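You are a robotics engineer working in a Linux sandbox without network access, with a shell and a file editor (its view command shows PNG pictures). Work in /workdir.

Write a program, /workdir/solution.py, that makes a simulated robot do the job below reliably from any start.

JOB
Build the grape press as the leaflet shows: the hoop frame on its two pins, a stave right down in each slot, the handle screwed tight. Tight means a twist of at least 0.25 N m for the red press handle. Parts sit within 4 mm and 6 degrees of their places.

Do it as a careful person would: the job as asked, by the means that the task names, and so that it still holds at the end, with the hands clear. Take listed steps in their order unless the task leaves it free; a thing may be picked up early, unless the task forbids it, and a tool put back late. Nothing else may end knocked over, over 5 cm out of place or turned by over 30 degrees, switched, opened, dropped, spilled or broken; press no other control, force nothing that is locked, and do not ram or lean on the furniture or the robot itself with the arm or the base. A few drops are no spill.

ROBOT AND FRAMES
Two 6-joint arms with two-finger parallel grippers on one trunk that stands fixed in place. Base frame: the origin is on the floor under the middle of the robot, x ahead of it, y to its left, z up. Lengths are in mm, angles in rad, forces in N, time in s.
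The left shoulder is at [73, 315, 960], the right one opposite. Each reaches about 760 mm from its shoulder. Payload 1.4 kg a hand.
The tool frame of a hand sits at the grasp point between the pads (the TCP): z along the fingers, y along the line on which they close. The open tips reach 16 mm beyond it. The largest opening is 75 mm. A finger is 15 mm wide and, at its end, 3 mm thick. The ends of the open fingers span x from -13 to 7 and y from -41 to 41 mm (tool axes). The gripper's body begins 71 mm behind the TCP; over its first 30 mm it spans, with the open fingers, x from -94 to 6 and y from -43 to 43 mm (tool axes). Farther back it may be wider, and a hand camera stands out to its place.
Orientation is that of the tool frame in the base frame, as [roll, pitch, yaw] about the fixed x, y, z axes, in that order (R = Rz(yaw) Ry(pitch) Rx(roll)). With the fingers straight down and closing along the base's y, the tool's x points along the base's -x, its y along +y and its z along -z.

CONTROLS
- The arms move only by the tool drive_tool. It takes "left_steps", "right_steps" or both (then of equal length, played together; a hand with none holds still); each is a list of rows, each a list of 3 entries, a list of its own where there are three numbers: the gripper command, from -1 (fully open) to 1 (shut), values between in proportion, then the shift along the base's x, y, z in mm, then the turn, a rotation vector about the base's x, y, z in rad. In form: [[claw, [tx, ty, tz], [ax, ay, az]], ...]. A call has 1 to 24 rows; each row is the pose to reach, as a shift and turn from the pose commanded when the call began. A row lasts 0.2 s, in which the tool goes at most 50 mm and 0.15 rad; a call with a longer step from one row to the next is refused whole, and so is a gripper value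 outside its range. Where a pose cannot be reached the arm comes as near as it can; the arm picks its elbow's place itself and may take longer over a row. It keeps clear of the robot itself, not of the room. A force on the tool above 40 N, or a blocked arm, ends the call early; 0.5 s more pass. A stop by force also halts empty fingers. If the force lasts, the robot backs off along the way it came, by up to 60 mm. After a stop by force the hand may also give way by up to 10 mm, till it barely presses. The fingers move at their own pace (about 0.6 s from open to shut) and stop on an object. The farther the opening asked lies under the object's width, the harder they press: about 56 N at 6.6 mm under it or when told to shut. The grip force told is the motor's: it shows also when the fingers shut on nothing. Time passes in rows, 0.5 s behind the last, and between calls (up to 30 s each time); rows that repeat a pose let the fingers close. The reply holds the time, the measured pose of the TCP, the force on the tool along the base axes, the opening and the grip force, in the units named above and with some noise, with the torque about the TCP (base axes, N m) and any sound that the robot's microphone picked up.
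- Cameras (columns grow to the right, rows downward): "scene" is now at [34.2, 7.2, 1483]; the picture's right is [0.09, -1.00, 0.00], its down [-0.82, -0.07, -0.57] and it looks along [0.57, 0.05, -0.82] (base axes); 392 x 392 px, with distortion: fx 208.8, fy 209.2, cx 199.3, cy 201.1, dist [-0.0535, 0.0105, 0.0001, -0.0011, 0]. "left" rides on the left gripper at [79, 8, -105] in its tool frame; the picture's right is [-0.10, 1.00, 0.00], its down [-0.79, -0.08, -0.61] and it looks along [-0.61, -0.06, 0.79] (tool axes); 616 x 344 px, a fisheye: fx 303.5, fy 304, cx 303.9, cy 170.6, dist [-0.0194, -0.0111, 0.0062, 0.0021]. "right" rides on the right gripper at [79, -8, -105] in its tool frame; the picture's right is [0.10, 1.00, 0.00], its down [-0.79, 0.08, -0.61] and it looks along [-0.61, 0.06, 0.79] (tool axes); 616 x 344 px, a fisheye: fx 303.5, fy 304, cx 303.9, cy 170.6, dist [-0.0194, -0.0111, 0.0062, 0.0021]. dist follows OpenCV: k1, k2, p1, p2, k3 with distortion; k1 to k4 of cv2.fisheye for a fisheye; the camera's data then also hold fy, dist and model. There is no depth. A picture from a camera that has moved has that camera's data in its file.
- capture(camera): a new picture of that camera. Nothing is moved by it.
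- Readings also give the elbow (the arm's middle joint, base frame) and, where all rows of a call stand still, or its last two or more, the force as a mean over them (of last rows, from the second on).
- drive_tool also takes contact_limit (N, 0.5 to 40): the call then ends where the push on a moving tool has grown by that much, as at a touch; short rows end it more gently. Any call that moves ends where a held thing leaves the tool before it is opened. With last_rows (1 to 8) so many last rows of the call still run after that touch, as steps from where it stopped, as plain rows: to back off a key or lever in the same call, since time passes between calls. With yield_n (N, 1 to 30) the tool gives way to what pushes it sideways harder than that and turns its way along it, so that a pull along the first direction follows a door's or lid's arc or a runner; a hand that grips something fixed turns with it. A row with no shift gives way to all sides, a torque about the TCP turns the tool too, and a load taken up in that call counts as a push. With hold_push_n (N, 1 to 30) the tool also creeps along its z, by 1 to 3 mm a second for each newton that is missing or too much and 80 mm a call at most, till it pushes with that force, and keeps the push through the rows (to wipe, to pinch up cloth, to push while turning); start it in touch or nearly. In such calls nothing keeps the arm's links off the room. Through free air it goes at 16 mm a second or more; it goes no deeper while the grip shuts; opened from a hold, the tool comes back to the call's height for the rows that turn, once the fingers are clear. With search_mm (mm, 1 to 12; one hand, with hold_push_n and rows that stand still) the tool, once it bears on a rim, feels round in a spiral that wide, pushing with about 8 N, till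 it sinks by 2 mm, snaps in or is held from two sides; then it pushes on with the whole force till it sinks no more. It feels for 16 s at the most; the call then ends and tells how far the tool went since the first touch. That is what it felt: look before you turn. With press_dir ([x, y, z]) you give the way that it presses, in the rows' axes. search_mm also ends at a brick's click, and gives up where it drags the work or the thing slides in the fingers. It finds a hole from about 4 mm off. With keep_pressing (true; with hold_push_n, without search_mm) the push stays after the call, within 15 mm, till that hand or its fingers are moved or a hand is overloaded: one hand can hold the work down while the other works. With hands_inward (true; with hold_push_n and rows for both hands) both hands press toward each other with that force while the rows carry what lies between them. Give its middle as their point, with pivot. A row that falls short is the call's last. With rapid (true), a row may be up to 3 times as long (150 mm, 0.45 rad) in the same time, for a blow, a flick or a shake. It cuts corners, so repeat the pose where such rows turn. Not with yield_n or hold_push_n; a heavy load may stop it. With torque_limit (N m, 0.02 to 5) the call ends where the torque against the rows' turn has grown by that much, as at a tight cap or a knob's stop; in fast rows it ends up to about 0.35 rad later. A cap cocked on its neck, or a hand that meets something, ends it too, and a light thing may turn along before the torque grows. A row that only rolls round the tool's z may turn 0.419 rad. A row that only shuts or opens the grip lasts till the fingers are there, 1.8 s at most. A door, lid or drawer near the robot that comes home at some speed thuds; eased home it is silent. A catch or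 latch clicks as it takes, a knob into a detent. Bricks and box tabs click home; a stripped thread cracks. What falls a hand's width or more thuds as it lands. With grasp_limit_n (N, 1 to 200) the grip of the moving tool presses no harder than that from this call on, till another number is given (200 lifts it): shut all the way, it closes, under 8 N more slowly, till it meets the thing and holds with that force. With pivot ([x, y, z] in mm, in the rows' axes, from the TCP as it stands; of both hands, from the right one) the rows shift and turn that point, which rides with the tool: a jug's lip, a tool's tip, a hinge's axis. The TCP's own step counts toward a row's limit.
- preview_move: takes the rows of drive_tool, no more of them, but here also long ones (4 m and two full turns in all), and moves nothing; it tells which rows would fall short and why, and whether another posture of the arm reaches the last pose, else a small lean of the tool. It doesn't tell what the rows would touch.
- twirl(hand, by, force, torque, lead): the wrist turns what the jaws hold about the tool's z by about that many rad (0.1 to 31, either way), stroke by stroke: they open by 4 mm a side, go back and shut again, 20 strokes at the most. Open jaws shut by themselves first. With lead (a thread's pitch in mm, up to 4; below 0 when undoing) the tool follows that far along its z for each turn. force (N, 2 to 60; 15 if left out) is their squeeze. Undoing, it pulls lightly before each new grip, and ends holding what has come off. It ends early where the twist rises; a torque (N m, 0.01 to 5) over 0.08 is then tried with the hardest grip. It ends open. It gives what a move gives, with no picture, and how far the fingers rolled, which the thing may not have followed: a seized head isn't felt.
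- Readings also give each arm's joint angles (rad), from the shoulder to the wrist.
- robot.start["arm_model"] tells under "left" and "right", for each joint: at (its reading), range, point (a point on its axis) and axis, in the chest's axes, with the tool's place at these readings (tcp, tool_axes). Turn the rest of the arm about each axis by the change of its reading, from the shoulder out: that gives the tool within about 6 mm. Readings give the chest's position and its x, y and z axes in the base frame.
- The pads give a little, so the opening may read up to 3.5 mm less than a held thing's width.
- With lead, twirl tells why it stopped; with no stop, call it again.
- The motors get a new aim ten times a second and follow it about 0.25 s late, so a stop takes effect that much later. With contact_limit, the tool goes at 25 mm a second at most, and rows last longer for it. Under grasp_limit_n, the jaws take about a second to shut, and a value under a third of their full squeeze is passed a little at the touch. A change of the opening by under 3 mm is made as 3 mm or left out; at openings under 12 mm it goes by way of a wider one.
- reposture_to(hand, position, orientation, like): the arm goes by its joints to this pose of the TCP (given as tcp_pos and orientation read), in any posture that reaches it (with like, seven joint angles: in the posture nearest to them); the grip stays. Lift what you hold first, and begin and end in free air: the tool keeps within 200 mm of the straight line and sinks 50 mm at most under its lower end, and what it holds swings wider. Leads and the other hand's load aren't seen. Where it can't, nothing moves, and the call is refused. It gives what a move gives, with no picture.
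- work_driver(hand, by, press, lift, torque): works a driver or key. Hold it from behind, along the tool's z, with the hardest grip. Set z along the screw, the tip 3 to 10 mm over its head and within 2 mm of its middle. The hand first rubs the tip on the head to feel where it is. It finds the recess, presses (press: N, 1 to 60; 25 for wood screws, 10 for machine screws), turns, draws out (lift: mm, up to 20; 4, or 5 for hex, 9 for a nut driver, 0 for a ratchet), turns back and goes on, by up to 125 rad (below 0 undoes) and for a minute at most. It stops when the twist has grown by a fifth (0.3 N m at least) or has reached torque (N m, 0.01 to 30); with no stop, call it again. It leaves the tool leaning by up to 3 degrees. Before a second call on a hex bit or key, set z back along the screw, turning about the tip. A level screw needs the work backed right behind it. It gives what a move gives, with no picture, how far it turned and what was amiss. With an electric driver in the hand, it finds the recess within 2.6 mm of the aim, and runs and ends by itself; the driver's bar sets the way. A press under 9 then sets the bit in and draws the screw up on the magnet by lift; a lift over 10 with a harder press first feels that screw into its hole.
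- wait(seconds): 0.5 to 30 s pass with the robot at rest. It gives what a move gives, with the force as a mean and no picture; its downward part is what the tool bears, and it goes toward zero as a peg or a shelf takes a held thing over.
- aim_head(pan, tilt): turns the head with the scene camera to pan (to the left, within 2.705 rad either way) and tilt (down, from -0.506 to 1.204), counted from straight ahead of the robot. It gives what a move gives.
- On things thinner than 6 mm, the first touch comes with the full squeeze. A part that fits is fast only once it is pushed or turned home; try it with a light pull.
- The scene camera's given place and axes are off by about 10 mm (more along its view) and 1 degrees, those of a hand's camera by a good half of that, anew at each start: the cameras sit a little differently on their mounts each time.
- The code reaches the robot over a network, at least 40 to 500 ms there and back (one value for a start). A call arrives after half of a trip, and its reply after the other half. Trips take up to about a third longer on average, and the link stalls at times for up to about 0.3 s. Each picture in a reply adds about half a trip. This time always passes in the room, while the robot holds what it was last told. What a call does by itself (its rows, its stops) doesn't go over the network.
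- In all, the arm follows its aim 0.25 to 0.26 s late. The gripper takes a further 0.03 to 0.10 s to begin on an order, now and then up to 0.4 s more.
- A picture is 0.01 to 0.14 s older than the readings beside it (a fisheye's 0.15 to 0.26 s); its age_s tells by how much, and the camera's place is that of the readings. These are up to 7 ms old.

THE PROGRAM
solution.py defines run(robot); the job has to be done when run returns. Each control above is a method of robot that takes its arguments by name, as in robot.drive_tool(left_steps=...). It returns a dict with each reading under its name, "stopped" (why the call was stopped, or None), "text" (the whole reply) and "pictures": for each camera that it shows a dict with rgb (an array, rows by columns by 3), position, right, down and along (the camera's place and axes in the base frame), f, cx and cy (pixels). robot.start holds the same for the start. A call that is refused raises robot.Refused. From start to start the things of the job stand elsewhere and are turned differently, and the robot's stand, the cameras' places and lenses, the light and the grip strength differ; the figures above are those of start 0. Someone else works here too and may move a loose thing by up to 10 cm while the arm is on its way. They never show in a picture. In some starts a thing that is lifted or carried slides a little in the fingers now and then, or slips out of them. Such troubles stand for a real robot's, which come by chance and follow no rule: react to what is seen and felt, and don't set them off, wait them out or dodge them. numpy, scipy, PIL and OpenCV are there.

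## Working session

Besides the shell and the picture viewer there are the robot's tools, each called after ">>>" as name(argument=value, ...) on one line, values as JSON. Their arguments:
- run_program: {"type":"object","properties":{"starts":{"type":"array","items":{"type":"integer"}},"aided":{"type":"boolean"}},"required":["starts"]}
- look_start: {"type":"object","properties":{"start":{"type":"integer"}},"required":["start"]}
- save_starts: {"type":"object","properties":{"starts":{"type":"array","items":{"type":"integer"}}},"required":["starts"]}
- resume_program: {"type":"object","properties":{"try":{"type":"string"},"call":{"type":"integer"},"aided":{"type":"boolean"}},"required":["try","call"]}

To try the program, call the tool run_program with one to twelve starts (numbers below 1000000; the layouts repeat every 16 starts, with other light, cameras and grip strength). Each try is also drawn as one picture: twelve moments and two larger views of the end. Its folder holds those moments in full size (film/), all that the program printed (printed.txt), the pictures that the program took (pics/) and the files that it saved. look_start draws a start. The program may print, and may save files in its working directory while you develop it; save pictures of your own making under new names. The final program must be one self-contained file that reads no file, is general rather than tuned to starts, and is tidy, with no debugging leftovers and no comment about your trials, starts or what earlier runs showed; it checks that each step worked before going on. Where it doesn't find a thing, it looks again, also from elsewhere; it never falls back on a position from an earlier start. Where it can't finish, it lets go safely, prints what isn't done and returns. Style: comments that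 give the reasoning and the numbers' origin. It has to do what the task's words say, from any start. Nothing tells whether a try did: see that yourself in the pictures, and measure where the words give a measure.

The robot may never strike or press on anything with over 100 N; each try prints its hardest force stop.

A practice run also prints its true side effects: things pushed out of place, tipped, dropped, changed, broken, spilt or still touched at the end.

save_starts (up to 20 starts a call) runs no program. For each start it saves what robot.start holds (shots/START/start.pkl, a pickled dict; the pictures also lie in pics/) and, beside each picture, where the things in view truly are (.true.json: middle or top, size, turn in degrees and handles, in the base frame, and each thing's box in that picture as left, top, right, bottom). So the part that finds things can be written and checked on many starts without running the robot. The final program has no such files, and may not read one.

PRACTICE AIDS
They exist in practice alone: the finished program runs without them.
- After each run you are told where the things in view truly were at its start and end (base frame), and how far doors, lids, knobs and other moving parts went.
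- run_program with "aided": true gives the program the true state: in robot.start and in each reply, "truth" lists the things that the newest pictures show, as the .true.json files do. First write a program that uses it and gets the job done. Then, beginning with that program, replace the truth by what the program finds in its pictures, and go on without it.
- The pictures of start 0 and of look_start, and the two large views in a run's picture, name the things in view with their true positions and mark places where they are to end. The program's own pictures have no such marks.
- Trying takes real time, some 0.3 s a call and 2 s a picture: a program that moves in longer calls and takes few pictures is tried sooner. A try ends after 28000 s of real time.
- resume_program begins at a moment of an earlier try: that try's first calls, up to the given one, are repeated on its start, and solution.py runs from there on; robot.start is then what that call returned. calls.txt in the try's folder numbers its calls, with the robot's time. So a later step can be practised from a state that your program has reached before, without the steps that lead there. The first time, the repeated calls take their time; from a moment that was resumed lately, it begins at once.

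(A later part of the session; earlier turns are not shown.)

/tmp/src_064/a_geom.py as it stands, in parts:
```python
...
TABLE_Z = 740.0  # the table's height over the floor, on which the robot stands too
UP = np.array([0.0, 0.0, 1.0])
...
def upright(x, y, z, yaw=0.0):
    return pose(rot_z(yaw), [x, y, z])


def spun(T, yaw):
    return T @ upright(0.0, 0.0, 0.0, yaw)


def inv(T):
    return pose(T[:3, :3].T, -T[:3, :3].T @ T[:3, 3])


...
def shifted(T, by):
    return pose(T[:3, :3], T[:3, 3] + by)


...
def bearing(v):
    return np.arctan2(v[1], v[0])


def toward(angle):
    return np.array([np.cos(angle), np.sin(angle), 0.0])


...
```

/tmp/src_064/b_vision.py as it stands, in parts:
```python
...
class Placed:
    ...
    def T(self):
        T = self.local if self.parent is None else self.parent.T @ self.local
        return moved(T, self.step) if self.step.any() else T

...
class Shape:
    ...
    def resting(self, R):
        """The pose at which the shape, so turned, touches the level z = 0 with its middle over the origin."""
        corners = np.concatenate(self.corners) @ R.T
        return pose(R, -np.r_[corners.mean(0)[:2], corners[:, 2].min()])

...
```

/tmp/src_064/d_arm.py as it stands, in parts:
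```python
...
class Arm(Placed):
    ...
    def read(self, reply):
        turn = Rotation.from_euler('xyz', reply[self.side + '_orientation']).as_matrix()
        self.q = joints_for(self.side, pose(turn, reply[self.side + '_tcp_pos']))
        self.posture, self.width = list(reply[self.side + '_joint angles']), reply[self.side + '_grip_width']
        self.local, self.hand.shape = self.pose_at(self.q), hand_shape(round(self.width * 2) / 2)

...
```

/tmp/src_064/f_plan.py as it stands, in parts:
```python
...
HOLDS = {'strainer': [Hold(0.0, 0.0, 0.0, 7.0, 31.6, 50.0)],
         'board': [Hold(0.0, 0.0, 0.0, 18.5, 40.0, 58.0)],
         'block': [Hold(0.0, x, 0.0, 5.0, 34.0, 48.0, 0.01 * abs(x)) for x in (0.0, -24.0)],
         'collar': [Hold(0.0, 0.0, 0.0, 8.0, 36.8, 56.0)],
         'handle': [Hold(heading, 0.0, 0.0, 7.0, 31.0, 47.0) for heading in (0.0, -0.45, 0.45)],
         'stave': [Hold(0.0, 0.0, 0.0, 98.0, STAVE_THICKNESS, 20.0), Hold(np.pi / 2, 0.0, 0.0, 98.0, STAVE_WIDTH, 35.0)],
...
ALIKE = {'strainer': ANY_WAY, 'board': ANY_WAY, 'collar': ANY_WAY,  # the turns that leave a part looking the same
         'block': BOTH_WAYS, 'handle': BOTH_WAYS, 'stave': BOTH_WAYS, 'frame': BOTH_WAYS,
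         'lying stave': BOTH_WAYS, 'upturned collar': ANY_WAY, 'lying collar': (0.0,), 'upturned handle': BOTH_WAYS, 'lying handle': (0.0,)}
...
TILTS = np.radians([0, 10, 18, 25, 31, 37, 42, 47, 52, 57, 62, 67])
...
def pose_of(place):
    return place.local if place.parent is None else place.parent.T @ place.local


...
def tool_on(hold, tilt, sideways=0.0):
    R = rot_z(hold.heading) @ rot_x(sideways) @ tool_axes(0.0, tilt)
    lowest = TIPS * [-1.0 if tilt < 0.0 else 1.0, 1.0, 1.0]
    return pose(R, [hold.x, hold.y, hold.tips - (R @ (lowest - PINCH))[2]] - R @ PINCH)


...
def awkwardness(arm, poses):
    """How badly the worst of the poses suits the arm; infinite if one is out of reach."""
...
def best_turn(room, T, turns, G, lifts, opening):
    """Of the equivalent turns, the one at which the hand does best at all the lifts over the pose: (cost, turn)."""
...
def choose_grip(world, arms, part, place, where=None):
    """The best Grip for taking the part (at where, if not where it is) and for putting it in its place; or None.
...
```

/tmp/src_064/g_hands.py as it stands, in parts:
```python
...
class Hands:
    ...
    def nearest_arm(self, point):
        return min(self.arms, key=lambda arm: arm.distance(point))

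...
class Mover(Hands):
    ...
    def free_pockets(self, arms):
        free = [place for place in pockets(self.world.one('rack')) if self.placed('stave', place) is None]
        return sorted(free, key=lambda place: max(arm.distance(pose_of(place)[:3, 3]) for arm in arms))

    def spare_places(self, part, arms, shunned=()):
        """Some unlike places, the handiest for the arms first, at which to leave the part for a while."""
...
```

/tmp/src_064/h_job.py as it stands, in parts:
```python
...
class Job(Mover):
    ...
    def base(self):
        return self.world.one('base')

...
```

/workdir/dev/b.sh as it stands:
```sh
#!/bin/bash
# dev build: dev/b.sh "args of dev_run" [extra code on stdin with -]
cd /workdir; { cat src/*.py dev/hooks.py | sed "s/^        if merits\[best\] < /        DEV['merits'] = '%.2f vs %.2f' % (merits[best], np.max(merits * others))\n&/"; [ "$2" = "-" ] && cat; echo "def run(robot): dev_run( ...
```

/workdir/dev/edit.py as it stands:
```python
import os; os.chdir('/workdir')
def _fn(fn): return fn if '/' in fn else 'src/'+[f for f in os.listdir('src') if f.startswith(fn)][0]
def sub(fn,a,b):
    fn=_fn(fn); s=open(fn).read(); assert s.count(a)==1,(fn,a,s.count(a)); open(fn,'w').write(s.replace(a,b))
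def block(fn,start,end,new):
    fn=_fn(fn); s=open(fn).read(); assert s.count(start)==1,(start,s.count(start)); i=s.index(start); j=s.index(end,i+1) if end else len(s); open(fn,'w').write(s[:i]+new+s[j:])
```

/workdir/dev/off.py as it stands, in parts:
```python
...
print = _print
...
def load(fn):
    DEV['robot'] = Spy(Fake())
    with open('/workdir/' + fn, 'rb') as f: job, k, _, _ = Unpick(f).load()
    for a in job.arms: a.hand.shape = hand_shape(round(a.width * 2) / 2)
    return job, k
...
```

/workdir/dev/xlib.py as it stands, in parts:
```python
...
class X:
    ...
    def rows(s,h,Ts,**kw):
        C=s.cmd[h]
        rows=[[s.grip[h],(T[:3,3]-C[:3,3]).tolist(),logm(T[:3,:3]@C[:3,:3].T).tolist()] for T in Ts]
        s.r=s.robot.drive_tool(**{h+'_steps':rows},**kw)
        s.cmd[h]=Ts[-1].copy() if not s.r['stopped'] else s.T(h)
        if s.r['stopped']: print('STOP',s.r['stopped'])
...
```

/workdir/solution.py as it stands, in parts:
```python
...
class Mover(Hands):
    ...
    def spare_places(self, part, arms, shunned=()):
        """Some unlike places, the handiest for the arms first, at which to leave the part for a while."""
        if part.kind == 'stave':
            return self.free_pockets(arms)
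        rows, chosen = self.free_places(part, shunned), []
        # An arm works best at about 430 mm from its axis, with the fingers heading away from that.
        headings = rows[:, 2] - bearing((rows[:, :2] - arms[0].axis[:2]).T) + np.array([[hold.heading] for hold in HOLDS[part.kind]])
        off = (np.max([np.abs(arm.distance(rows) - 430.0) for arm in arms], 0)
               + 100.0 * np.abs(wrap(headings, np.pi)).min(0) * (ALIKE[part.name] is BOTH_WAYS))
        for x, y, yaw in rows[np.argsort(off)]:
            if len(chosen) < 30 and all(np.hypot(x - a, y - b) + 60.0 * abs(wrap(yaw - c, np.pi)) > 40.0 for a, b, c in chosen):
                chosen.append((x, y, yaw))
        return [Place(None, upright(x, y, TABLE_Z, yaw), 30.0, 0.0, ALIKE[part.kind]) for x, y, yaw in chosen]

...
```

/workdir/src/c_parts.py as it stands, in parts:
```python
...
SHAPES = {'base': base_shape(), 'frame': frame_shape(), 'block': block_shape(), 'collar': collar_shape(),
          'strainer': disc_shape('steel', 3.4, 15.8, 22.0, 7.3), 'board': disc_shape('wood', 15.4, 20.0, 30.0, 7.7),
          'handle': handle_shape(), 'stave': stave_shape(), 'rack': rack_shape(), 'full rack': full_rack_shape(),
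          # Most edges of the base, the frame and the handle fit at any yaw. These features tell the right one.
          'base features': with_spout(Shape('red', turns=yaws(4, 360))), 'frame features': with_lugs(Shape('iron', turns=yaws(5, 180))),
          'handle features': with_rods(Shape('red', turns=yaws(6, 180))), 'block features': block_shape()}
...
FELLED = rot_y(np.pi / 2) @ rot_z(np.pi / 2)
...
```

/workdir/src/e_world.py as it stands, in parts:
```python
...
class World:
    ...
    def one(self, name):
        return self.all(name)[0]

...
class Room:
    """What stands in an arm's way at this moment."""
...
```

```bash
cd /workdir; cat src/e_world.py
```

```text
# ----------------------------------------------------------------------------------------------
# What is where
# ----------------------------------------------------------------------------------------------

class Filter:
    """One Kalman filter over the errors of everything that is placed. A picture measures one thing against another."""

    def __init__(self):
        self.P, self.slots = np.zeros((0, 0)), {}

    def reset(self, member, covariance):
        """Gives a member a fresh doubt about its place on its parent."""
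        if member not in self.slots:
            self.slots[member] = slice(len(self.P), len(self.P) + len(covariance))
            self.P = block_diag(self.P, covariance)
        slot = self.slots[member]
        self.P[slot, :] = self.P[:, slot] = 0.0
        self.P[slot, slot] = covariance

    def drop(self, member):
        gone = self.slots.pop(member, slice(0, 0))
        self.P, size = np.delete(np.delete(self.P, gone, 0), gone, 1), gone.stop - gone.start
        self.slots = {other: slot if slot.start < gone.start else slice(slot.start - size, slot.stop - size) for other, slot in self.slots.items()}

    def widen(self, member, covariance):
        self.P[self.slots[member], self.slots[member]] += covariance

    def own_doubt(self, member):
        return self.P[self.slots[member], self.slots[member]]

    def relative(self, body, other):
        """The steps of the body against the other per unit of each error, and their covariance."""
        H = np.zeros((6, len(self.P)))
        for sign, member in ((1.0, body), (-1.0, other)):
            while member is not None:
                if member in self.slots:
                    lever = np.eye(6)
                    lever[:3, 3:] = np.cross(np.eye(3), body.at - member.at).T
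                    H[:, self.slots[member]] += sign * lever @ member.slopes()
                member = member.parent
        return H, H @ self.P @ H.T + doubt(0.15, 0.15, 0.05, 0.05)

    def absorb(self, H, before, step, after):
        """Takes in a measured step that has narrowed the covariance from before to after."""
        gain = np.linalg.solve(before, H @ self.P).T
        self.P = self.P - gain @ (before - after) @ gain.T
        self.P = (self.P + self.P.T) / 2
        change = gain @ step
        for member, slot in self.slots.items():
            member.correct(change[slot])

    def drift(self, arm, kept):
        """An arm's local error is partly another after it has moved."""
        rest = slice(self.slots[arm].stop - 6, self.slots[arm].stop)
        self.P[rest, :] *= kept
        self.P[:, rest] *= kept
        self.P[rest, rest] += np.diag((1.0 - kept ** 2) * REST_ERROR ** 2)
        arm.correct(np.r_[np.zeros(len(ERROR_SIZE) - 6), (kept - 1.0) * arm.errors[-6:]])


LOOSE = ('base', 'rack', 'frame', 'board', 'strainer', 'block', 'block', 'block', 'collar', 'handle')  # large ones first
SMALL = ('strainer', 'board', 'block', 'collar', 'handle')
ENOUGH_POINTS = 35  # fewer edge points than this match by chance too often
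PROP_DOUBT = doubt(0.0, 2.0, 2.0, 0.0)  # what is added for a stave that doesn't lie flat
WOOD_MATCH = 0.6  # where a stave or a block is missing, its neighbours' edges still match up to half of its own


def doubt_in_fingers(part, held, slide, swing, give):
    """The covariance of a part that is held at this pose. It can slide and swing along the pads; across them
    they give a little, though not to a light stave."""
    give *= 0.15 if part.kind == 'stave' else 1.0
    return carried(np.diag([slide, 0.35, slide, give, swing, give]) ** 2, held[:3, 3] - PINCH)


def propped(T, eye, angle):
    """The pose of a lying stave with one end raised by the angle toward the eye, from where it then looks much the same."""
    foot = apply(T, [-STAVE_LENGTH / 2, 0.0, 0.0])
    along = Rotation.from_rotvec(angle * unit(np.cross(T[:3, 0], eye - foot))).apply(T[:3, 0])
    return pose(rot_z(bearing(along)) @ rot_y(-np.arcsin(along[2])), foot + along * STAVE_LENGTH / 2)


def is_propped(T):
    return T[2, 0] > 0.01


def guesses(kind, T, view):
    """The poses that a part may have whose footprint shows at T."""
    if kind == 'lying stave' and view.fisheye:  # one end may have come to rest on the pan or the rack
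        return [T] + [propped(spun(T, turn), view.at, angle) for turn in BOTH_WAYS for angle in np.arange(0.25, 1.0, 0.12)]
    return [spun(T, turn) for turn in {'lying collar': yaws(20, 360), 'lying handle': BOTH_WAYS}.get(kind, (0.0,))]


class World:
    """The two arms, their cameras and the parts."""

    def __init__(self, robot):
        self.robot, self.filter, self.bodies, self.eyes, self.teal = robot, Filter(), [], {}, {}
        self.arms = [Arm(robot, side, self.note) for side in ARM_AXIS]
        self.ahead = robot.start['head pan, tilt'][0]  # the head starts out facing the job
        self.tops, self.top_view = {'table': np.zeros((0, 2)), 'teal': np.zeros((0, 2))}, None
        self.sure, self.ghosts = set(), []  # bodies that a hand's camera has confirmed, and ones it has disproved
        self.unturned = set()  # bodies whose features have yet to tell their yaw
        self.wanted, self.dropped = LOOSE, set()  # the names of the parts to be sought on the table, and of those that have had a fall
        self.lean = LEANS[0]  # the tilt of the fingers that is preferred
        for arm in self.arms:
            self.filter.reset(arm, np.diag(ERROR_SIZE ** 2))
            # Large as the single errors are, they leave the tool within some millimetres of its reading.
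            H, before = self.filter.relative(arm, None)
            self.filter.absorb(H, before, np.zeros(6), np.linalg.inv(np.linalg.inv(before) + np.linalg.inv(doubt(7.0, 7.0, 90, 90))))

    def note(self, reply):
        for arm in self.arms:
            before = arm.q
            arm.read(reply)
            way = np.linalg.norm(arm.q - before)
            if way > 0.003:
                self.filter.drift(arm, 0.9 * np.exp(-way / 0.8))

    def all(self, name):
        return [body for body in self.bodies if body.name == name]

    def one(self, name):
        return self.all(name)[0]

    def put(self, body, T, parent, covariance):
        """Notes a body's new place."""
        if body not in self.bodies:
            self.bodies.append(body)
        body.place(T, parent)
        self.filter.reset(body, covariance)
        self.sure.discard(body)

    def forget(self, body):
        self.bodies = [other for other in self.bodies if not other.rides_on(body)]
        self.filter.drop(body)

    def screens(self):
        return self.bodies + [arm.hand for arm in self.arms]

    def capture(self, arm=None):
        """A picture from an arm's camera, or from the head's."""
        name = arm.side if arm else 'scene'
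        reply = self.robot.capture(camera=name)
        view = View(reply['pictures'][name], self.teal.get(name))
        self.teal.setdefault(name, view.teal)
        told = inv(forward(name, arm.q)) @ view.given if arm else view.given
        if name not in self.eyes:
            self.eyes[name] = Placed()
            self.eyes[name].place(arm.T @ told if arm else told, arm)
            axes = np.kron(np.eye(2), told[:3, :3])  # a camera's given place errs most along its view
            self.filter.reset(self.eyes[name], axes @ (doubt(4.0, 9.0, 0.4, 0.4) if arm else doubt(10.0, 16.0, 0.9, 0.9)) @ axes.T)
        view.place(self.eyes[name].T, self.eyes[name])
        return view

    def try_fit(self, view, group):
        """The share of a rigid group's edges that can be matched, and what the filter would learn from that."""
        H, before = self.filter.relative(group[0], view)
        match, after = track(view, group, self.screens(), before)
        step, group[0].step = group[0].step, np.zeros(6)
        return match * (sum(body.seen for body in group) >= 15), (H, before, step, after)

    def loosen(self, body, view):
        """Allows for a mishap: a load that slid or swung between the pads, a thing nudged, an arm off its model."""
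        if body.parent is view.parent.parent and body.kind == 'stave':  # the holding hand's camera cannot tell a swing
            self.filter.widen(body, block_diag(16.0 * np.outer(body.local[:3, 2], body.local[:3, 2]), np.zeros((3, 3))))
        elif body.parent in self.arms:
            self.filter.widen(body, doubt_in_fingers(body, body.local, 4.0, 0.14, 0.02))
        else:
            self.filter.widen(body, doubt(3.0, 0.0, 0.0, 1.5) if body.parent is None else doubt(1.0, 3.0, 1.5, 4.0))
            if body.parent is None and view.parent.parent is not None:
                self.filter.widen(view.parent.parent, block_diag(np.zeros((len(ERROR_SIZE) - 6,) * 2), doubt(2.5, 1.5, 0.2, 0.2)))

    def measure(self, view, group):
        """Fits a rigid group and, if enough of its edges match, learns from it. Returns whether they did.
        A good fit matches 0.55 to 1 of them, a chance one about 0.3."""
        match, lesson = self.try_fit(view, group)
        if match < 0.85 and group[0] in self.filter.slots:
            kept = self.filter.P.copy()
            self.loosen(group[0], view)
            looser = self.try_fit(view, group)
            if looser[0] > max(match, 0.4) + 0.06:
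                match, lesson = looser
            else:
                self.filter.P = kept
        group[0].match = match
        if match > 0.4:
            self.filter.absorb(*lesson)
        return match > 0.4

    def measure_mount(self, view, hand):
        """Open fingers show how a camera sits on its mount. Over 0.8 of their edges match; half, if only one finger is found."""
        kept = self.filter.P.copy()
        for _ in range(3):
            match, lesson = self.try_fit(view, [hand])
            if match > 0.7:
                return self.filter.absorb(*lesson)
            self.filter.widen(view.parent, 2.0 * self.filter.own_doubt(view.parent))
        self.filter.P = kept

    def group(self, body):
        """The body, and what rides on it at a well-known place."""
        riders = [other for other in self.bodies if other is not body and other.rides_on(body)]
        return [body] + [other for other in riders if np.trace(self.filter.own_doubt(other)[:3, :3]) < 12.0]

    def share_in_sight(self, view, body):
        """The share of its edge points in sight; or that of one of its riders, if more."""
        return max(len(visible_edges(view, part, self.screens())[0]) / len(part.shape.edges_from(apply(inv(part.T), view.at))[0])
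                   for part in self.group(body)[:4])

    def look(self, arm, *singles, hanging=0.0):
        """Takes a picture and learns from all that stands near on the table, then from each of the singles, which
        may hang that far over their places. What has moved is sought round about. Returns the view and what was seen."""
        view = self.capture(arm)
        if arm and arm.width > OPEN - 1.0:
            self.measure_mount(view, arm.hand)
        near = [body for body in self.standing()
                if (arm is None or np.linalg.norm(body.at - view.at) < 620.0) and self.share_in_sight(view, body) > 0.12]
        near.sort(key=lambda body: -body.shape.box[1, 0] / np.linalg.norm(body.at - view.at))
        groups = {body: [b for b in self.group(body) if b is body or b not in singles] for body in near}
        places = {body: apply(inv(view.T), body.at) for body in near
                  if (body not in singles or len(self.lies(view, body)) == 1) and self.measure(view, groups[body])}
        for body, was in places.items():
            off = np.linalg.norm(apply(inv(view.T), body.at) - was)
            if off > 0.012 * np.linalg.norm(was):  # a later fit has found the camera to be elsewhere
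                self.filter.widen(body, doubt(off, 0.0, 0.0, 1.0))
                self.measure(view, groups[body])
        seen = [body for body in near
                if body in places or (self.share_in_sight(view, body) > 0.25 and self.locate(view, body, body.at, 130.0))]
        for body in singles:
            if body.parent is not None:
                self.find_height(view, body, hanging)
                if (self.orient(view, body) if body in self.unturned else self.measure(view, [body])) and body.seen >= ENOUGH_POINTS:
                    seen.append(body)
            elif body in self.unturned and body in seen and not self.orient(view, body):
                seen.remove(body)
        if arm:
            self.sure.update(body for body in seen if body in singles or (body.match > 0.55 and self.share_in_sight(view, body) > 0.3))
        return view, seen

    def find_height(self, view, body, most):
        """Lifts a body, by up to most, if it fits clearly better there. Upright edges alone would fit at any height."""
        home, lifts, matches = body.T, np.arange(0.0, most, 6.0), []
        for lift in lifts:
            body.place(shifted(home, lift * UP), body.parent)
            matches.append(self.try_fit(view, [body])[0] * (lift == 0.0 or body.seen >= 50))
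        better = len(lifts) and max(matches) > max(matches[0] + 0.1, 0.7)
        body.place(shifted(home, lifts[np.argmax(matches)] * UP) if better else home, body.parent)

    def lies(self, view, body):
        """The ways in which a body may lie on the table, as far as the view can tell them apart."""
        if body.name in ('collar', 'handle') and body.name in self.dropped and view.fisheye:
            return [way + body.name for way in ('', 'lying ', 'upturned ')]
        return ['lying stave' if body.name == 'stave' else body.kind]

    def gap_beside(self, body):
        """How far a body is from the nearest other thing on the table."""
        return min(other.shape.distance(apply(inv(other.T) @ body.T, body.shape.points)).min() for other in self.standing() if other is not body)

    def likeliest(self, view, body, riders, middle, radius):
        """Seeks a body on the table by its colour, and checks the likely places by their edges. Returns the best: (match, pose)."""
        group, screens = [body] + riders, [other for other in self.screens() if not other.rides_on(body)]
        former, best, merit = body.T, (0.0, None), 0.2
        rough = doubt(9.0, 1.5, 0.4, 7.0)
        shape = SHAPES['full rack'] if body.kind == 'rack' and len(riders) > 8 else body.shape
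        for score, T in find(view, shape, screens + self.ghosts * (not view.fisheye), middle, radius, self.table()):
            for guess in guesses(body.kind, T, view):
                body.place(guess)
                search(view, group, screens + group, doubt(16.0, 1.5, 0.4, 8.0) if len(body.shape.points) > 200 else rough)
                match = track(view, group, screens + group, rough / 9.0 + PROP_DOUBT * is_propped(guess))[0]
                rests = not is_propped(guess) or abs(self.gap_beside(body)) < 4.0
                if rests and match > (0.6 if view.fisheye and body.name in (*SMALL, 'stave') else 0.45) and score * match > merit:
                    best, merit = (match, body.T if is_propped(guess) else upright(*body.at[:2], TABLE_Z, body.yaw)), score * match
        body.place(former)
        return best

    def locate(self, view, body, middle, radius):
        """Seeks a body within the radius of the middle, in each way that it may lie. Returns whether it is found."""
        riders = [other for other in self.bodies if other is not body and other.rides_on(body)]
        found = [(0.0, None, body.kind)]
        for kind in self.lies(view, body):
            body.kind, body.shape = kind, SHAPES[kind]
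            found.append((*self.likeliest(view, body, riders, middle, radius), kind))
        _, best, kind = max(found, key=lambda entry: entry[0])
        body.kind, body.shape = kind, SHAPES[kind]
        if best is None:
            return False
        self.put(body, best, None, doubt(12.0, 0.2, 0.05, 6.0) + PROP_DOUBT * is_propped(best))
        H, before = self.filter.relative(body, view)
        self.filter.absorb(H, before, np.zeros(6), np.linalg.inv(np.linalg.inv(before) + np.linalg.inv(doubt(3.0, 6.0, 90, 90))))
        self.measure(view, [body] + riders)
        if body.kind in ('base', 'frame'):
            self.unturned.add(body)
        return True

    def orient(self, view, body):
        """Tries a body's features at every yaw. If one stands out, the body is turned to it. Returns whether it was."""
        shape, former, yaws_found, merits = SHAPES[body.kind + ' features'], body.T, [], []
        slight = doubt(0.7, 0.3, 0.1, 0.4 * np.degrees(shape.turns[1]))
        for turn in shape.turns:
            body.place(spun(former, turn), body.parent)
            features = Body('features', shape, body.T)
            # A block is wood on wood, so only its edges tell, and half of them match anyhow.
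            contrast = (track(view, [features], self.screens(), slight)[0] ** 3 if body.kind == 'block'
                        else search(view, [features], self.screens(), slight, tries=60))
            if contrast > 0.1:
                fit(view, [features], self.screens(), slight, 2.0)
            yaws_found.append(features.yaw)
            merits.append(contrast * features.match * ramp(features.seen, 0.0, 25.0))
        best = np.argmax(merits)
        others = np.abs(wrap(shape.turns - shape.turns[best], shape.turns[-1] + shape.turns[1])) > 0.3
        if merits[best] < 0.15 + 1.5 * np.max(merits * others):  # in plain sight they give about 0.5, at a wrong yaw under 0.1
            body.place(former, body.parent)
            return False
        body.place(spun(former, yaws_found[best] - bearing(former[:3, 0])), body.parent)
        self.filter.reset(body, doubt(4.0, 0.2, 0.05, 3.0) if body.parent is None else doubt(0.5, 2.5, 0.7, 3.0))
        self.unturned.discard(body)
        return self.measure(view, self.group(body))

    def survey_view(self):
        """A picture from the head's camera. It adds to two outlines: of all that may be the table top, and of what surely is."""
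        view = self.top_view = self.capture()
        for stuff, known in self.tops.items():
            plain = cv2.morphologyEx((view.stuff[stuff] > 0.6).astype(np.uint8), cv2.MORPH_OPEN, np.ones((3, 3)))
            _, labels, sizes, _ = cv2.connectedComponentsWithStats(cv2.dilate(plain, np.ones((2, 2))))
            self.tops[stuff] = hull(np.r_[known, np.argwhere((labels == 1 + np.argmax(sizes[1:, cv2.CC_STAT_AREA])) & (plain > 0))[:, ::-1]])
        return view

    def table(self, surely=False):
        """The table top's outline, by the head camera's place as it is now known."""
        return self.top_view.on_level(self.tops['teal' if surely else 'table'], TABLE_Z)

    def standing(self):
        return [body for body in self.bodies if body.parent is None]

    def missing(self):
        return list((Counter(self.wanted) - Counter(body.name for body in self.bodies)).elements())

    def discover(self, view):
        """Seeks all that hasn't been found yet."""
        for kind in self.missing():
            middle = self.one('base').at if self.all('base') else 550.0 * toward(self.ahead)
            body = Body(kind, SHAPES[kind], np.eye(4))
            staves = [Body('stave', SHAPES['stave'], pocket, body) for pocket in POCKETS if kind == 'rack']
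            self.bodies += staves
            if self.locate(view, body, middle, 640.0):
                for stave in staves:
                    self.put(stave, stave.T, body, doubt(0.8, 0.3, 1.0, 2.0))
            else:
                self.forget(body)


# ----------------------------------------------------------------------------------------------
# Keeping clear
# ----------------------------------------------------------------------------------------------

def eased(rows):
    """Shares of a way that takes so many rows at full pace. It ends slowly, for the arm trails and would cut corners."""
    return 0.5 - 0.5 * np.cos(np.linspace(0.0, np.pi, int(1.3 * rows) + 3 if rows > 1e-4 else 0)[1:])


def off_trunk(P):
    """How far points lie from the robot's own plinth and the arms' posts. The sizes are from preview_move, with 10 mm added."""
    x, y, z = P[:, 0], np.abs(P[:, 1]), P[:, 2]
    return np.minimum(np.max([x - 184.0, y - 448.0, z - 859.0], 0), np.maximum(np.hypot(x - 60.0, y - 300.0) - 62.0, z - 993.0))


class Room:
    """What stands in an arm's way at this moment."""
    AMPLE = 25.0  # gaps are told up to this

    def __init__(self, world, arm, ignore=()):
        self.arm = arm
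        self.things = [body for body in world.screens() if not any(body.rides_on(other) for other in (arm, *ignore))]
        self.backs = [inv(body.T) for body in self.things]
        self.middles = np.array([body.middle for body in self.things])
        self.radii = np.array([np.linalg.norm(np.ptp(body.shape.box, axis=0)) / 2 for body in self.things])

    def gap(self, T, width, load=None):
        """The least gap around the hand at the pose T, around a load that it holds, and around the forearm."""
        spheres = hand_spheres(round(width))
        if load is not None:
            points = apply(load.local, load.shape.points[::2])
            spheres = np.r_[spheres, np.c_[points, np.zeros(len(points))]]
        forearm = np.linspace(*links(self.arm.side, joints_for(self.arm.side, T))[:2], 9)
        P, radii = apply(T, spheres[:, :3]), spheres[:, 3]
        return min(self.gap_around(P, radii), np.min(off_trunk(P) - radii), self.gap_around(forearm, np.full(9, 50.0)))

    def gap_around(self, P, radii):
        gap = min(self.AMPLE, np.min(P[:, 2] - radii) - TABLE_Z)
        low, high = (P - radii[:, None]).min(0), (P + radii[:, None]).max(0)
        apart = np.linalg.norm(self.middles - np.clip(self.middles, low, high), axis=1) - self.radii
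        for k in np.flatnonzero(apart < gap):
            shape, local = self.things[k].shape, apply(self.backs[k], P)
            near = np.max(np.maximum(shape.box[0] - local, local - shape.box[1]), 1) - radii < gap
            if near.any():
                gap = min(gap, np.min(shape.distance(local[near]) - radii[near]))
        return gap

    def raised(self, q, level):
        """The joints with the tool lifted to the level, and drawn in as far as that needs."""
        T = forward(self.arm.side, q)
        if T[2, 3] >= level:
            return q
        for inward in np.arange(0.0, 200.0, 10.0):
            up = joints_for(self.arm.side, shifted(T, (level - T[2, 3]) * UP - inward * toward(q[0])))
            if up[2] > LOWEST[2] + 0.05:
                break
        return np.clip(up, LOWEST, HIGHEST)

    def low_stretch(self, goal, width, pace=35.0):
        """The first part of the way to the goal's joints, at the present height, up to 30 mm before that gets tight."""
        arm, start = self.arm, forward(self.arm.side, self.arm.aim)

        def at(share):
            T = forward(arm.side, arm.aim + (goal - arm.aim) * share)
            return joints_for(arm.side, shifted(T, (start[2, 3] - T[2, 3]) * UP))

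        def clear(share):
            return leeway(at(share)) > 0.02 and self.gap(arm.pose_at(at(share)), width, arm.load) > 22.0

        far = np.linalg.norm(forward(arm.side, at(1.0))[:3, 3] - start[:3, 3]) + 1.0
        last = max(max(itertools.takewhile(clear, np.linspace(0.0, 1.0, 41)), default=0.0) - 30.0 / far, 0.0)
        return [arm.aim] + [at(last * share) for share in eased(max(last * far / pace, np.abs(at(last) - arm.aim).max() / 0.11))]

    def route(self, goal, width, pace=35.0):
        """A clear path to the goal's joints: up, across by the joints at the lowest level that is free, and down.
        If there is none, the margin shrinks; rather than stay stuck, the soft arm may even brush something."""
        arm = self.arm
        ends = [arm.pose_at(q) for q in (arm.aim, goal)]
        tight = [min(0.6 * gap, gap) - 1.5 for gap in (self.gap(T, width, arm.load) for T in ends)]
        low = [forward(arm.side, q)[2, 3] for q in (arm.aim, goal)]
        for margin, level in itertools.product((1.0, 0.4, -0.15), TABLE_Z + np.array([0.0, 100.0, 150.0, 200.0, 240.0, 280.0, 320.0, 360.0])):
            start, end = self.raised(arm.aim, level), self.raised(goal, level)
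            far = np.linalg.norm(step_between(forward(arm.side, start), forward(arm.side, end))[:3])
            path = ([self.raised(arm.aim, z) for z in low[0] + (level - low[0]) * eased((level - low[0]) / pace)]
                    + [start + (end - start) * share for share in eased(max(far / pace, np.abs(end - start).max() / 0.11))]
                    + [self.raised(goal, z) for z in level + (low[1] - level) * eased((level - low[1]) / pace)])
            between = [(a + b) / 2 for a, b in zip(path, path[1:])]
            for T in map(arm.pose_at, path[::-1] + between):
                # Near the ends, and straight over them, the gap may be somewhat smaller than it is there.
                away = [np.linalg.norm((T[:3, 3] - end[:3, 3]) * [0.2, 0.2, 0.01]) for end in ends]
                if self.gap(T, width, arm.load) < min(margin * 18.0, *np.add(tight, away) - 3.0 * (1.0 - margin)):
                    break
            else:
                return path
        raise Setback(f'no clear way for the {arm.side} arm')
```

```bash
cd /workdir; cat > /tmp/t3.py <<'E'
exec(open('/workdir/dev/off.py').read())
job,_=load('runs/072_start221/fail.pkl'); w=job.world
b=[b for b in w.bodies if b.kind=='lying stave'][0]
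print(b.T.round(2), job.base.at, w.one('rack').at, [a.axis for a in job.arms])
w.lean=0.2
tipped=inv(SHAPES['stave'].resting(FELLED))
for arm in job.arms:
    room=Room(w,arm,ignore=[b,*w.arms])
    for hold in HOLDS['lying stave']:
        out=[]
        for tilt in (*TILTS[:-2],*np.negative(TILTS[1:7])):
            G=tool_on(hold,tilt)
            c,t=best_turn(room,b.T,ALIKE[b.kind],G,(0.,25.,55.),hold.opening)
            ok=[]
            for p in job.free_pockets([arm]):
                c2,_=best_turn(room,pose_of(p),p.turns,tipped@G,(0,17,34),hold.opening); ok.append(c2<np.inf)
            out.append(f"{np.degrees(tilt):.0f}:{'T%d'%np.degrees(t) if c<np.inf else '-'}/{sum(ok)}")
        print(arm.side, round(hold.heading), hold.x, ' '.join(out))
sp=job.spare_places(b,[job.arms[0]]*2); print(len(sp))
free=[p._replace(tipped=tipped) for p in job.free_pockets([job.nearest_arm(b.at)])]
for s in sp[:30]:
    print(pose_of(s)[:2,3].round(), round(np.degrees(bearing(pose_of(s)[:3,0]))), bool(choose_grip(w,job.arms,b,s)), [int(bool(choose_grip(w,[job.arms[0]],b,p,where=pose_of(s)))) for p in free])
E
python /tmp/t3.py 2>&1 | grep -v grip
```

```text
[[  0.2   0.9  -0.4 405. ]
 [ -0.8   0.4   0.5 154.3]
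 [  0.6   0.2   0.8 780. ]
 [  0.    0.    0.    1. ]] [460.9  38.7 740.3] [356.1 336.5 740.2] [array([ 60., 300.,   0.]), array([  60., -300.,    0.])]
left 0 40.0 0:T0/0 10:T0/0 18:T0/0 25:-/0 31:-/0 37:-/0 42:-/0 47:-/0 52:-/0 57:-/0 -10:T0/0 -18:-/1 -25:-/3 -31:-/6 -37:-/6 -42:-/6
left 0 20.0 0:T0/0 10:T0/0 18:T0/0 25:-/0 31:-/0 37:-/0 42:-/0 47:-/0 52:-/0 57:-/0 -10:T0/0 -18:-/1 -25:-/2 -31:-/6 -37:-/6 -42:-/6
left 0 0.0 0:T0/0 10:T0/0 18:-/0 25:-/0 31:-/0 37:-/0 42:-/0 47:-/0 52:-/0 57:-/0 -10:T0/0 -18:T0/0 -25:-/2 -31:-/5 -37:-/6 -42:-/6
left 3 40.0 0:-/0 10:-/0 18:-/0 25:-/0 31:-/0 37:-/0 42:-/0 47:-/0 52:-/0 57:-/0 -10:-/0 -18:-/0 -25:-/0 -31:T180/0 -37:-/0 -42:-/0
left 3 20.0 0:T180/0 10:-/0 18:-/0 25:-/0 31:-/0 37:-/0 42:-/0 47:-/0 52:-/0 57:-/6 -10:T180/0 -18:T180/0 -25:T180/0 -31:-/0 -37:-/0 -42:-/0
left 3 0.0 0:T180/0 10:T180/0 18:-/0 25:-/0 31:-/0 37:-/0 42:-/0 47:-/0 52:-/1 57:-/6 -10:T180/0 -18:T180/0 -25:-/0 -31:-/0 -37:-/0 -42:-/0
right 0 40.0 0:-/0 10:-/0 18:-/0 25:-/0 31:-/0 37:-/0 42:-/0 47:-/0 52:-/0 57:-/0 -10:-/1 -18:-/1 -25:-/1 -31:-/0 -37:-/0 -42:-/0
right 0 20.0 0:-/0 10:-/0 18:-/0 25:-/0 31:-/0 37:-/0 42:-/0 47:-/0 52:-/0 57:-/0 -10:-/0 -18:-/1 -25:-/1 -31:-/0 -37:-/0 -42:-/0
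right 0 0.0 0:-/0 10:-/0 18:-/0 25:-/0 31:-/0 37:-/0 42:-/0 47:-/0 52:-/0 57:-/0 -10:-/0 -18:-/0 -25:-/1 -31:-/0 -37:-/0 -42:-/0
right 3 40.0 0:-/0 10:-/0 18:-/0 25:-/0 31:-/0 37:-/0 42:-/0 47:-/0 52:-/0 57:-/0 -10:-/0 -18:-/0 -25:-/0 -31:-/0 -37:-/0 -42:-/0
right 3 20.0 0:-/0 10:-/0 18:-/0 25:-/0 31:-/0 37:-/0 42:-/0 47:-/0 52:-/0 57:-/0 -10:-/0 -18:-/0 -25:-/0 -31:-/0 -37:-/0 -42:-/0
right 3 0.0 0:-/0 10:-/0 18:-/0 25:-/0 31:-/0 37:-/0 42:-/0 47:-/0 52:-/0 57:-/0 -10:-/0 -18:-/0 -25:-/0 -31:-/0 -37:-/0 -42:-/0
30
[490. 300.] 0 True [0, 0, 0, 0, 0, 0, 0, 0, 0, 0, 0, 0]
[385. 585.] 40 True [0, 0, 0, 0, 0, 0, 0, 0, 0, 0, 0, 0]
[475. 420.] 20 True [0, 0, 0, 0, 0, 0, 0, 0, 0, 0, 0, 0]
[415. 540.] 40 True [0, 0, 0, 0, 0, 0, 0, 0, 0, 0, 0, 0]
[490. 255.] 0 True [0, 0, 0, 0, 0, 0, 0, 0, 0, 0, 0, 0]
[490. 345.] 0 True [0, 0, 0, 0, 0, 0, 0, 0, 0, 0, 0, 0]
[355. 615.] 40 True [0, 0, 0, 0, 0, 0, 0, 0, 0, 0, 0, 0]
[325. -45.] 120 True [0, 0, 0, 0, 0, 0, 0, 0, 0, 0, 0, 0]
[475. 465.] 20 True [0, 0, 0, 0, 0, 0, 0, 0, 0, 0, 0, 0]
[340. 630.] 60 True [0, 0, 0, 0, 0, 0, 0, 0, 0, 0, 0, 0]
[430. 525.] 20 True [0, 0, 0, 0, 0, 0, 0, 0, 0, 0, 0, 0]
[490. 195.] 160 True [0, 0, 0, 0, 0, 0, 0, 0, 0, 0, 0, 0]
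[490. 375.] 20 True [0, 0, 0, 0, 0, 0, 0, 0, 0, 0, 0, 0]
[475. 390.] 0 True [0, 0, 0, 0, 0, 0, 0, 0, 0, 0, 0, 0]
[370. 600.] 60 True [0, 0, 0, 0, 0, 0, 0, 0, 0, 0, 0, 0]
[475. 180.] 0 True [0, 0, 0, 0, 0, 0, 0, 0, 0, 0, 0, 0]
[400. 555.] 20 True [0, 0, 0, 0, 0, 0, 0, 0, 0, 0, 0, 0]
[505. 240.] 160 True [0, 0, 0, 0, 0, 0, 0, 0, 0, 0, 0, 0]
[430. 585.] 40 True [0, 0, 0, 0, 0, 0, 0, 0, 0, 0, 0, 0]
[355. 555.] 40 True [0, 0, 0, 0, 0, 0, 0, 0, 0, 0, 0, 0]
[400. 570.] 60 True [0, 0, 0, 0, 0, 0, 0, 0, 0, 0, 0, 0]
[460. 510.] 40 True [0, 0, 0, 0, 0, 0, 0, 0, 0, 0, 0, 0]
[370. 600.] 20 True [0, 0, 0, 0, 0, 0, 0, 0, 0, 0, 0, 0]
[505. 210.] 0 True [0, 0, 0, 0, 0, 0, 0, 0, 0, 0, 0, 0]
[505. 330.] 20 True [0, 0, 0, 0, 0, 0, 0, 0, 0, 0, 0, 0]
[535. 300.] 0 True [0, 0, 0, 0, 0, 0, 0, 0, 0, 0, 0, 0]
[505. 285.] 160 True [0, 0, 0, 0, 0, 0, 0, 0, 0, 0, 0, 0]
[340. -60.] 140 True [0, 0, 0, 0, 0, 0, 0, 0, 0, 0, 0, 0]
[325. -90.] 120 True [0, 0, 0, 0, 0, 0, 0, 0, 0, 0, 0, 0]
[400. 630.] 40 True [0, 0, 0, 0, 0, 0, 0, 0, 0, 0, 0, 0]
```

```bash
cd /workdir; cat > /tmp/t4.py <<'E'
exec(open('/workdir/dev/off.py').read())
job,_=load('runs/072_start221/fail.pkl'); w=job.world
b=[b for b in w.bodies if b.kind=='lying stave'][0]
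w.lean=0.2
arm=job.arms[0]
tipped=inv(SHAPES['stave'].resting(FELLED))
for kind in ('lying stave','lying collar','upturned collar','lying handle','upturned handle'):
  print(kind)
  for d in range(230,520,40):
    out=[]
    for yaw in range(0,180 if len(ALIKE[kind])>1 else 360,30):
        T=upright(*(arm.axis+d*toward(0.7))[:2],TABLE_Z,0.7+np.radians(yaw))
        ok=[round(np.degrees(tilt)) for tilt in (*TILTS[:-2],*np.negative(TILTS[1:7])) if any(awkwardness(arm,[shifted(spun(T,t)@tool_on(h,tilt),l*UP) for l in (0,25,55)])<np.inf for t in ALIKE[kind] for h in HOLDS[kind][:1])]
        out.append(f'{min(ok) if ok else "":>4}..{max(ok) if ok else "":<3}')
    print(d,' '.join(out))
E
python /tmp/t4.py 2>&1 | grep -v grip; sed -n 275,284p src/g_hands.py
```

```text
lying stave
230  -42..42   -42..47   -42..57   -42..52   -42..57   -42..47 
270  -31..52   -37..57   -42..57   -42..52   -42..57   -37..57 
310  -25..57   -31..57   -42..57   -42..57   -42..57   -31..57 
350  -18..57   -18..57   -42..57   -42..57   -42..57   -25..57 
390  -10..57   -10..57   -42..57   -42..57   -42..57   -10..57 
430    0..57     0..57   -42..57   -42..57   -42..57     0..57 
470   10..57    10..57   -42..57   -42..57   -42..57    10..57 
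510   18..57    18..57   -42..57   -10..52   -42..57    18..57 
lying collar
230  -42..31   -42..37   -42..57   -42..37   -42..0       ..        ..        ..     -42..0    -42..37   -42..57   -42..37 
270  -42..37   -42..47   -42..57   -42..42   -42..0       ..        ..        ..     -42..0    -42..37   -42..57   -42..47 
310  -37..52   -37..57   -42..57   -42..47   -42..0       ..        ..        ..     -42..0    -42..42   -42..57   -37..57 
350  -25..57   -31..57   -42..57   -42..47   -42..0       ..        ..        ..     -42..0    -42..47   -42..57   -31..57 
390  -18..57   -25..57   -37..57   -42..52   -42..0       ..        ..        ..     -42..-10  -42..47   -37..57   -25..57 
430  -10..57   -10..57   -25..57   -42..52   -42..0       ..        ..        ..     -42..-10  -42..52   -31..57   -18..57 
470    0..57     0..57   -10..57   -42..57   -42..0       ..        ..        ..     -42..-10  -42..52   -10..57     0..57 
510   10..57    10..57    10..57   -25..37   -42..0       ..        ..        ..     -42..-10  -25..37    10..57    10..57 
upturned collar
230  -42..57   -42..57   -42..57   -42..57   -42..57   -42..57 
270  -42..57   -42..57   -42..57   -42..57   -42..57   -42..57 
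310  -42..57   -42..57   -42..57   -42..57   -42..57   -42..57 
350  -42..57   -42..57   -42..57   -42..57   -42..57   -42..57 
390  -42..57   -42..57   -42..57   -42..57   -42..57   -42..57 
430  -42..57   -42..57   -42..57   -42..57   -42..57   -42..57 
470  -42..57   -42..57   -42..57   -42..57   -42..57   -42..57 
510  -42..57   -42..57   -42..57   -42..57   -42..57   -42..57 
lying handle
230  -42..31   -42..37   -42..57   -42..37   -42..0       ..        ..        ..     -42..0    -42..31   -42..57   -42..37 
270  -42..37   -42..47   -42..57   -42..42   -42..0       ..        ..        ..     -42..0    -42..37   -42..57   -42..47 
310  -37..47   -37..57   -42..57   -42..47   -42..0       ..        ..        ..     -42..-10  -42..42   -42..57   -42..57 
350  -25..57   -31..57   -42..57   -42..47   -42..0       ..        ..        ..     -42..-10  -42..47   -42..57   -31..57 
390  -18..57   -25..57   -37..57   -42..52   -42..0       ..        ..        ..     -42..-10  -42..47   -37..57   -25..57 
430  -10..57   -18..57   -31..57   -42..52   -42..0       ..        ..        ..     -42..-10  -42..52   -31..57   -18..57 
470    0..57     0..57   -18..57   -42..57   -42..0       ..        ..        ..     -42..-10  -42..52   -18..57     0..57 
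510   10..57    10..57     0..57   -31..37   -42..0       ..        ..        ..     -42..-10  -31..37     0..57    10..57 
upturned handle
230  -42..31   -42..37   -42..57   -42..42   -42..57   -42..37 
270  -42..42   -42..52   -42..57   -42..47   -42..57   -42..52 
310  -31..52   -37..57   -42..57   -42..47   -42..57   -37..57 
350  -25..57   -31..57   -42..57   -42..52   -42..57   -31..57 
390  -18..57   -18..57   -42..57   -42..52   -42..57   -18..57 
430  -10..57   -10..57   -42..57   -42..57   -42..57   -10..57 
470    0..57     0..57   -42..57   -42..57   -42..57     0..57 
510   10..57    10..57   -42..57   -25..37   -42..57    10..57 
        self.top = None  # the outline within which things may be put

    def free_places(self, part, shunned=()):
        """Rows of x, y and yaw at which the part can lie on the table, clear of other things and the shunned outlines."""
        grid, rows = np.mgrid[-200.0:800.0:15.0, -900.0:900.0:15.0].reshape(2, -1).T, []
        own = np.linalg.norm(grid - (part.at if part.parent is None else self.vacated)[:2], axis=1) < 16.0
        grid = grid[(depth_in(self.top, grid) > 20.0) & (own | (grid @ toward(self.world.ahead)[:2] < self.back))]
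        for yaw in yaws(20, 180) if ALIKE[part.name] is BOTH_WAYS else (0.0,):
            outline = turned(hull(np.concatenate(part.shape.corners)), yaw)
            spots = grid[depth_in(self.top, grid[:, None] + outline).min(1) > 8.0]
```

```bash
cd /workdir; cat > /tmp/e.py <<'E'
exec(open('/workdir/dev/edit.py').read())
sub('g',"""with the fingers heading away from that.
        headings = rows[:, 2] - bearing((rows[:, :2] - arms[0].axis[:2]).T) + np.array([[hold.heading] for hold in HOLDS[part.kind]])
""","""with the fingers heading away from that; or across, to swing a stave up.
        best = bearing((rows[:, :2] - arms[0].axis[:2]).T) + np.pi / 2 * (part.kind == 'lying stave')
        headings = rows[:, 2] - best + np.array([[hold.heading] for hold in HOLDS[part.kind]])
""")
E
python /tmp/e.py; python /tmp/t3.py 2>&1 | grep -v grip | tail -30 | head -8; dev/b.sh "resume='/workdir/runs/064_start221/ck20.pkl', last=20"; tail -25 runs/072_start221/solution.py; echo ------; tail -8 solution.py
```

```text
[340. 630.] 140 True [0, 0, 0, 0, 0, 0, 1, 1, 1, 1, 1, 1]
[430. 510.] 120 True [0, 0, 0, 0, 0, 0, 1, 1, 1, 1, 1, 1]
[490. 375.] 100 True [0, 0, 0, 0, 0, 0, 1, 1, 1, 1, 1, 1]
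[490. 225.] 80 True [0, 0, 0, 0, 0, 0, 1, 1, 1, 1, 1, 1]
[490. 330.] 100 True [0, 0, 0, 0, 0, 0, 1, 1, 1, 1, 1, 1]
[490. 270.] 80 True [0, 0, 0, 0, 0, 0, 1, 1, 1, 1, 1, 1]
[370. 600.] 140 True [0, 0, 0, 0, 0, 0, 1, 1, 1, 1, 1, 1]
[475. 420.] 100 True [0, 0, 0, 0, 0, 0, 1, 1, 1, 1, 1, 1]
    return job, k
def dev_run(robot, resume=None, last=99, skip=(), then=None):
    job, first = dev_start(robot, resume)
    try:
        for k, (name, step, arguments) in enumerate(job.steps()):
            if first <= k <= last and k not in skip:
                dump((job, k, DEV['calls'], DEV['n']), 'ck%02d.pkl' % k); say('=====', k, name)
                if not job.attempt(name, step, arguments): job.withdraw(); raise RuntimeError('gave up ' + name)
        if last >= first: dump((job, min(last, k) + 1, DEV['calls'], DEV['n']), 'ck%02d.pkl' % (min(last, k) + 1)); say('===== end')
        if then: then(job)
        elif last > 30: job.withdraw(); print('The press is built.')
    except Exception:
        say(traceback.format_exc()); _print(traceback.format_exc()[-200:]); dump((job, k, DEV['calls'], DEV['n']), 'fail.pkl'); say('===== FAIL')
        for c in ('left', 'right', 'scene'): robot.capture(camera=c)
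_lk = World.likeliest
def likeliest(self, view, body, *a):
    r = _lk(self, view, body, *a)
    if body.name in self.dropped or body.name == 'stave': say('   as', body.kind, '%.2f' % r[0])
    return r
World.likeliest = likeliest
_mm = World.measure_mount
def measure_mount(self, view, hand):
    T0 = inv(view.T) @ hand.T; _mm(self, view, hand); DEV['m'].append('hand:%.2f(%.1f)' % (hand.match, np.linalg.norm(step_between(view.T @ T0, hand.T)[:3])))
World.measure_mount = measure_mount
def run(robot): dev_run(robot, resume='/workdir/runs/064_start221/ck20.pkl', last=20)
------
    if body.name in self.dropped or body.name == 'stave': say('   as', body.kind, '%.2f' % r[0])
    return r
World.likeliest = likeliest
_mm = World.measure_mount
def measure_mount(self, view, hand):
    T0 = inv(view.T) @ hand.T; _mm(self, view, hand); DEV['m'].append('hand:%.2f(%.1f)' % (hand.match, np.linalg.norm(step_between(view.T @ T0, hand.T)[:3])))
World.measure_mount = measure_mount
def run(robot): dev_run(robot, resume='/workdir/runs/064_start221/ck20.pkl', last=20)
```

>>> resume_program(try="064_start221", call=522)

```text
start 221: the program ran to its end; ended at 1275 s after 105 calls; force stops 0; side effects: none; picture: runs/073_start221/film.png
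truly, at the start (base frame, mm): grape press base middle [530.0, 59.0, 830.0], turned -93.0 degrees; steel strainer middle [606.0, -188.0, 751.0], turned 96.0 degrees; round pressing board middle [595.0, -357.0, 755.0], turned -180.0 degrees; pressing block middle [483.0, -143.0, 749.0], turned -92.0 degrees; pressing block middle [396.0, -157.0, 749.0], turned -73.0 degrees; pressing block middle [313.0, -83.0, 749.0], turned -95.0 degrees; brass thrust collar middle [355.0, -254.0, 751.0], turned 13.0 degrees; slotted hoop frame middle [565.0, 329.0, 782.0], turned -91.0 degrees; oak stave middle [321.0, 440.0, 802.0], turned -87.0 degrees; oak stave middle [324.0, 398.0, 802.0], turned -87.0 degrees; oak stave middle [326.0, 356.0, 802.0], turned -87.0 degrees; oak stave middle [328.0, 314.0, 802.0], turned -87.0 degrees; oak stave middle [331.0, 272.0, 802.0], turned -87.0 degrees; oak stave middle [333.0, 230.0, 802.0], turned -87.0 degrees; oak stave middle [373.0, 443.0, 802.0], turned -87.0 degrees; oak stave middle [375.0, 401.0, 802.0], turned -87.0 degrees
truly, at the end (base frame, mm): grape press base middle [447.0, 40.0, 830.0], turned -92.0 degrees; round pressing board middle [457.0, 40.0, 811.0], turned -128.0 degrees; pressing block middle [458.0, 41.0, 835.0], turned -90.0 degrees; pressing block middle [457.0, 39.0, 871.0], turned -93.0 degrees; pressing block middle [458.0, 41.0, 853.0], turned 0.0 degrees; brass thrust collar middle [355.0, -254.0, 751.0], turned 13.0 degrees; slotted hoop frame middle [458.0, 40.0, 816.0], turned -91.0 degrees; oak stave middle [456.0, -27.0, 832.0], turned 179.0 degrees; oak stave middle [517.0, 73.0, 832.0], turned 119.0 degrees; oak stave middle [460.0, 109.0, 832.0], turned -1.0 degrees; oak stave middle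 [400.0, 76.0, 832.0], turned -121.0 degrees; oak stave middle [390.0, 42.0, 832.0], turned -91.0 degrees; oak stave middle [490.0, -19.0, 832.0], turned -151.0 degrees; oak stave middle [526.0, 39.0, 832.0], turned -91.0 degrees; oak stave middle [493.0, 99.0, 832.0], turned 149.0 degrees; oak stave middle [425.0, 101.0, 832.0], turned -152.0 degrees
stave 12: no stave is to be found
```

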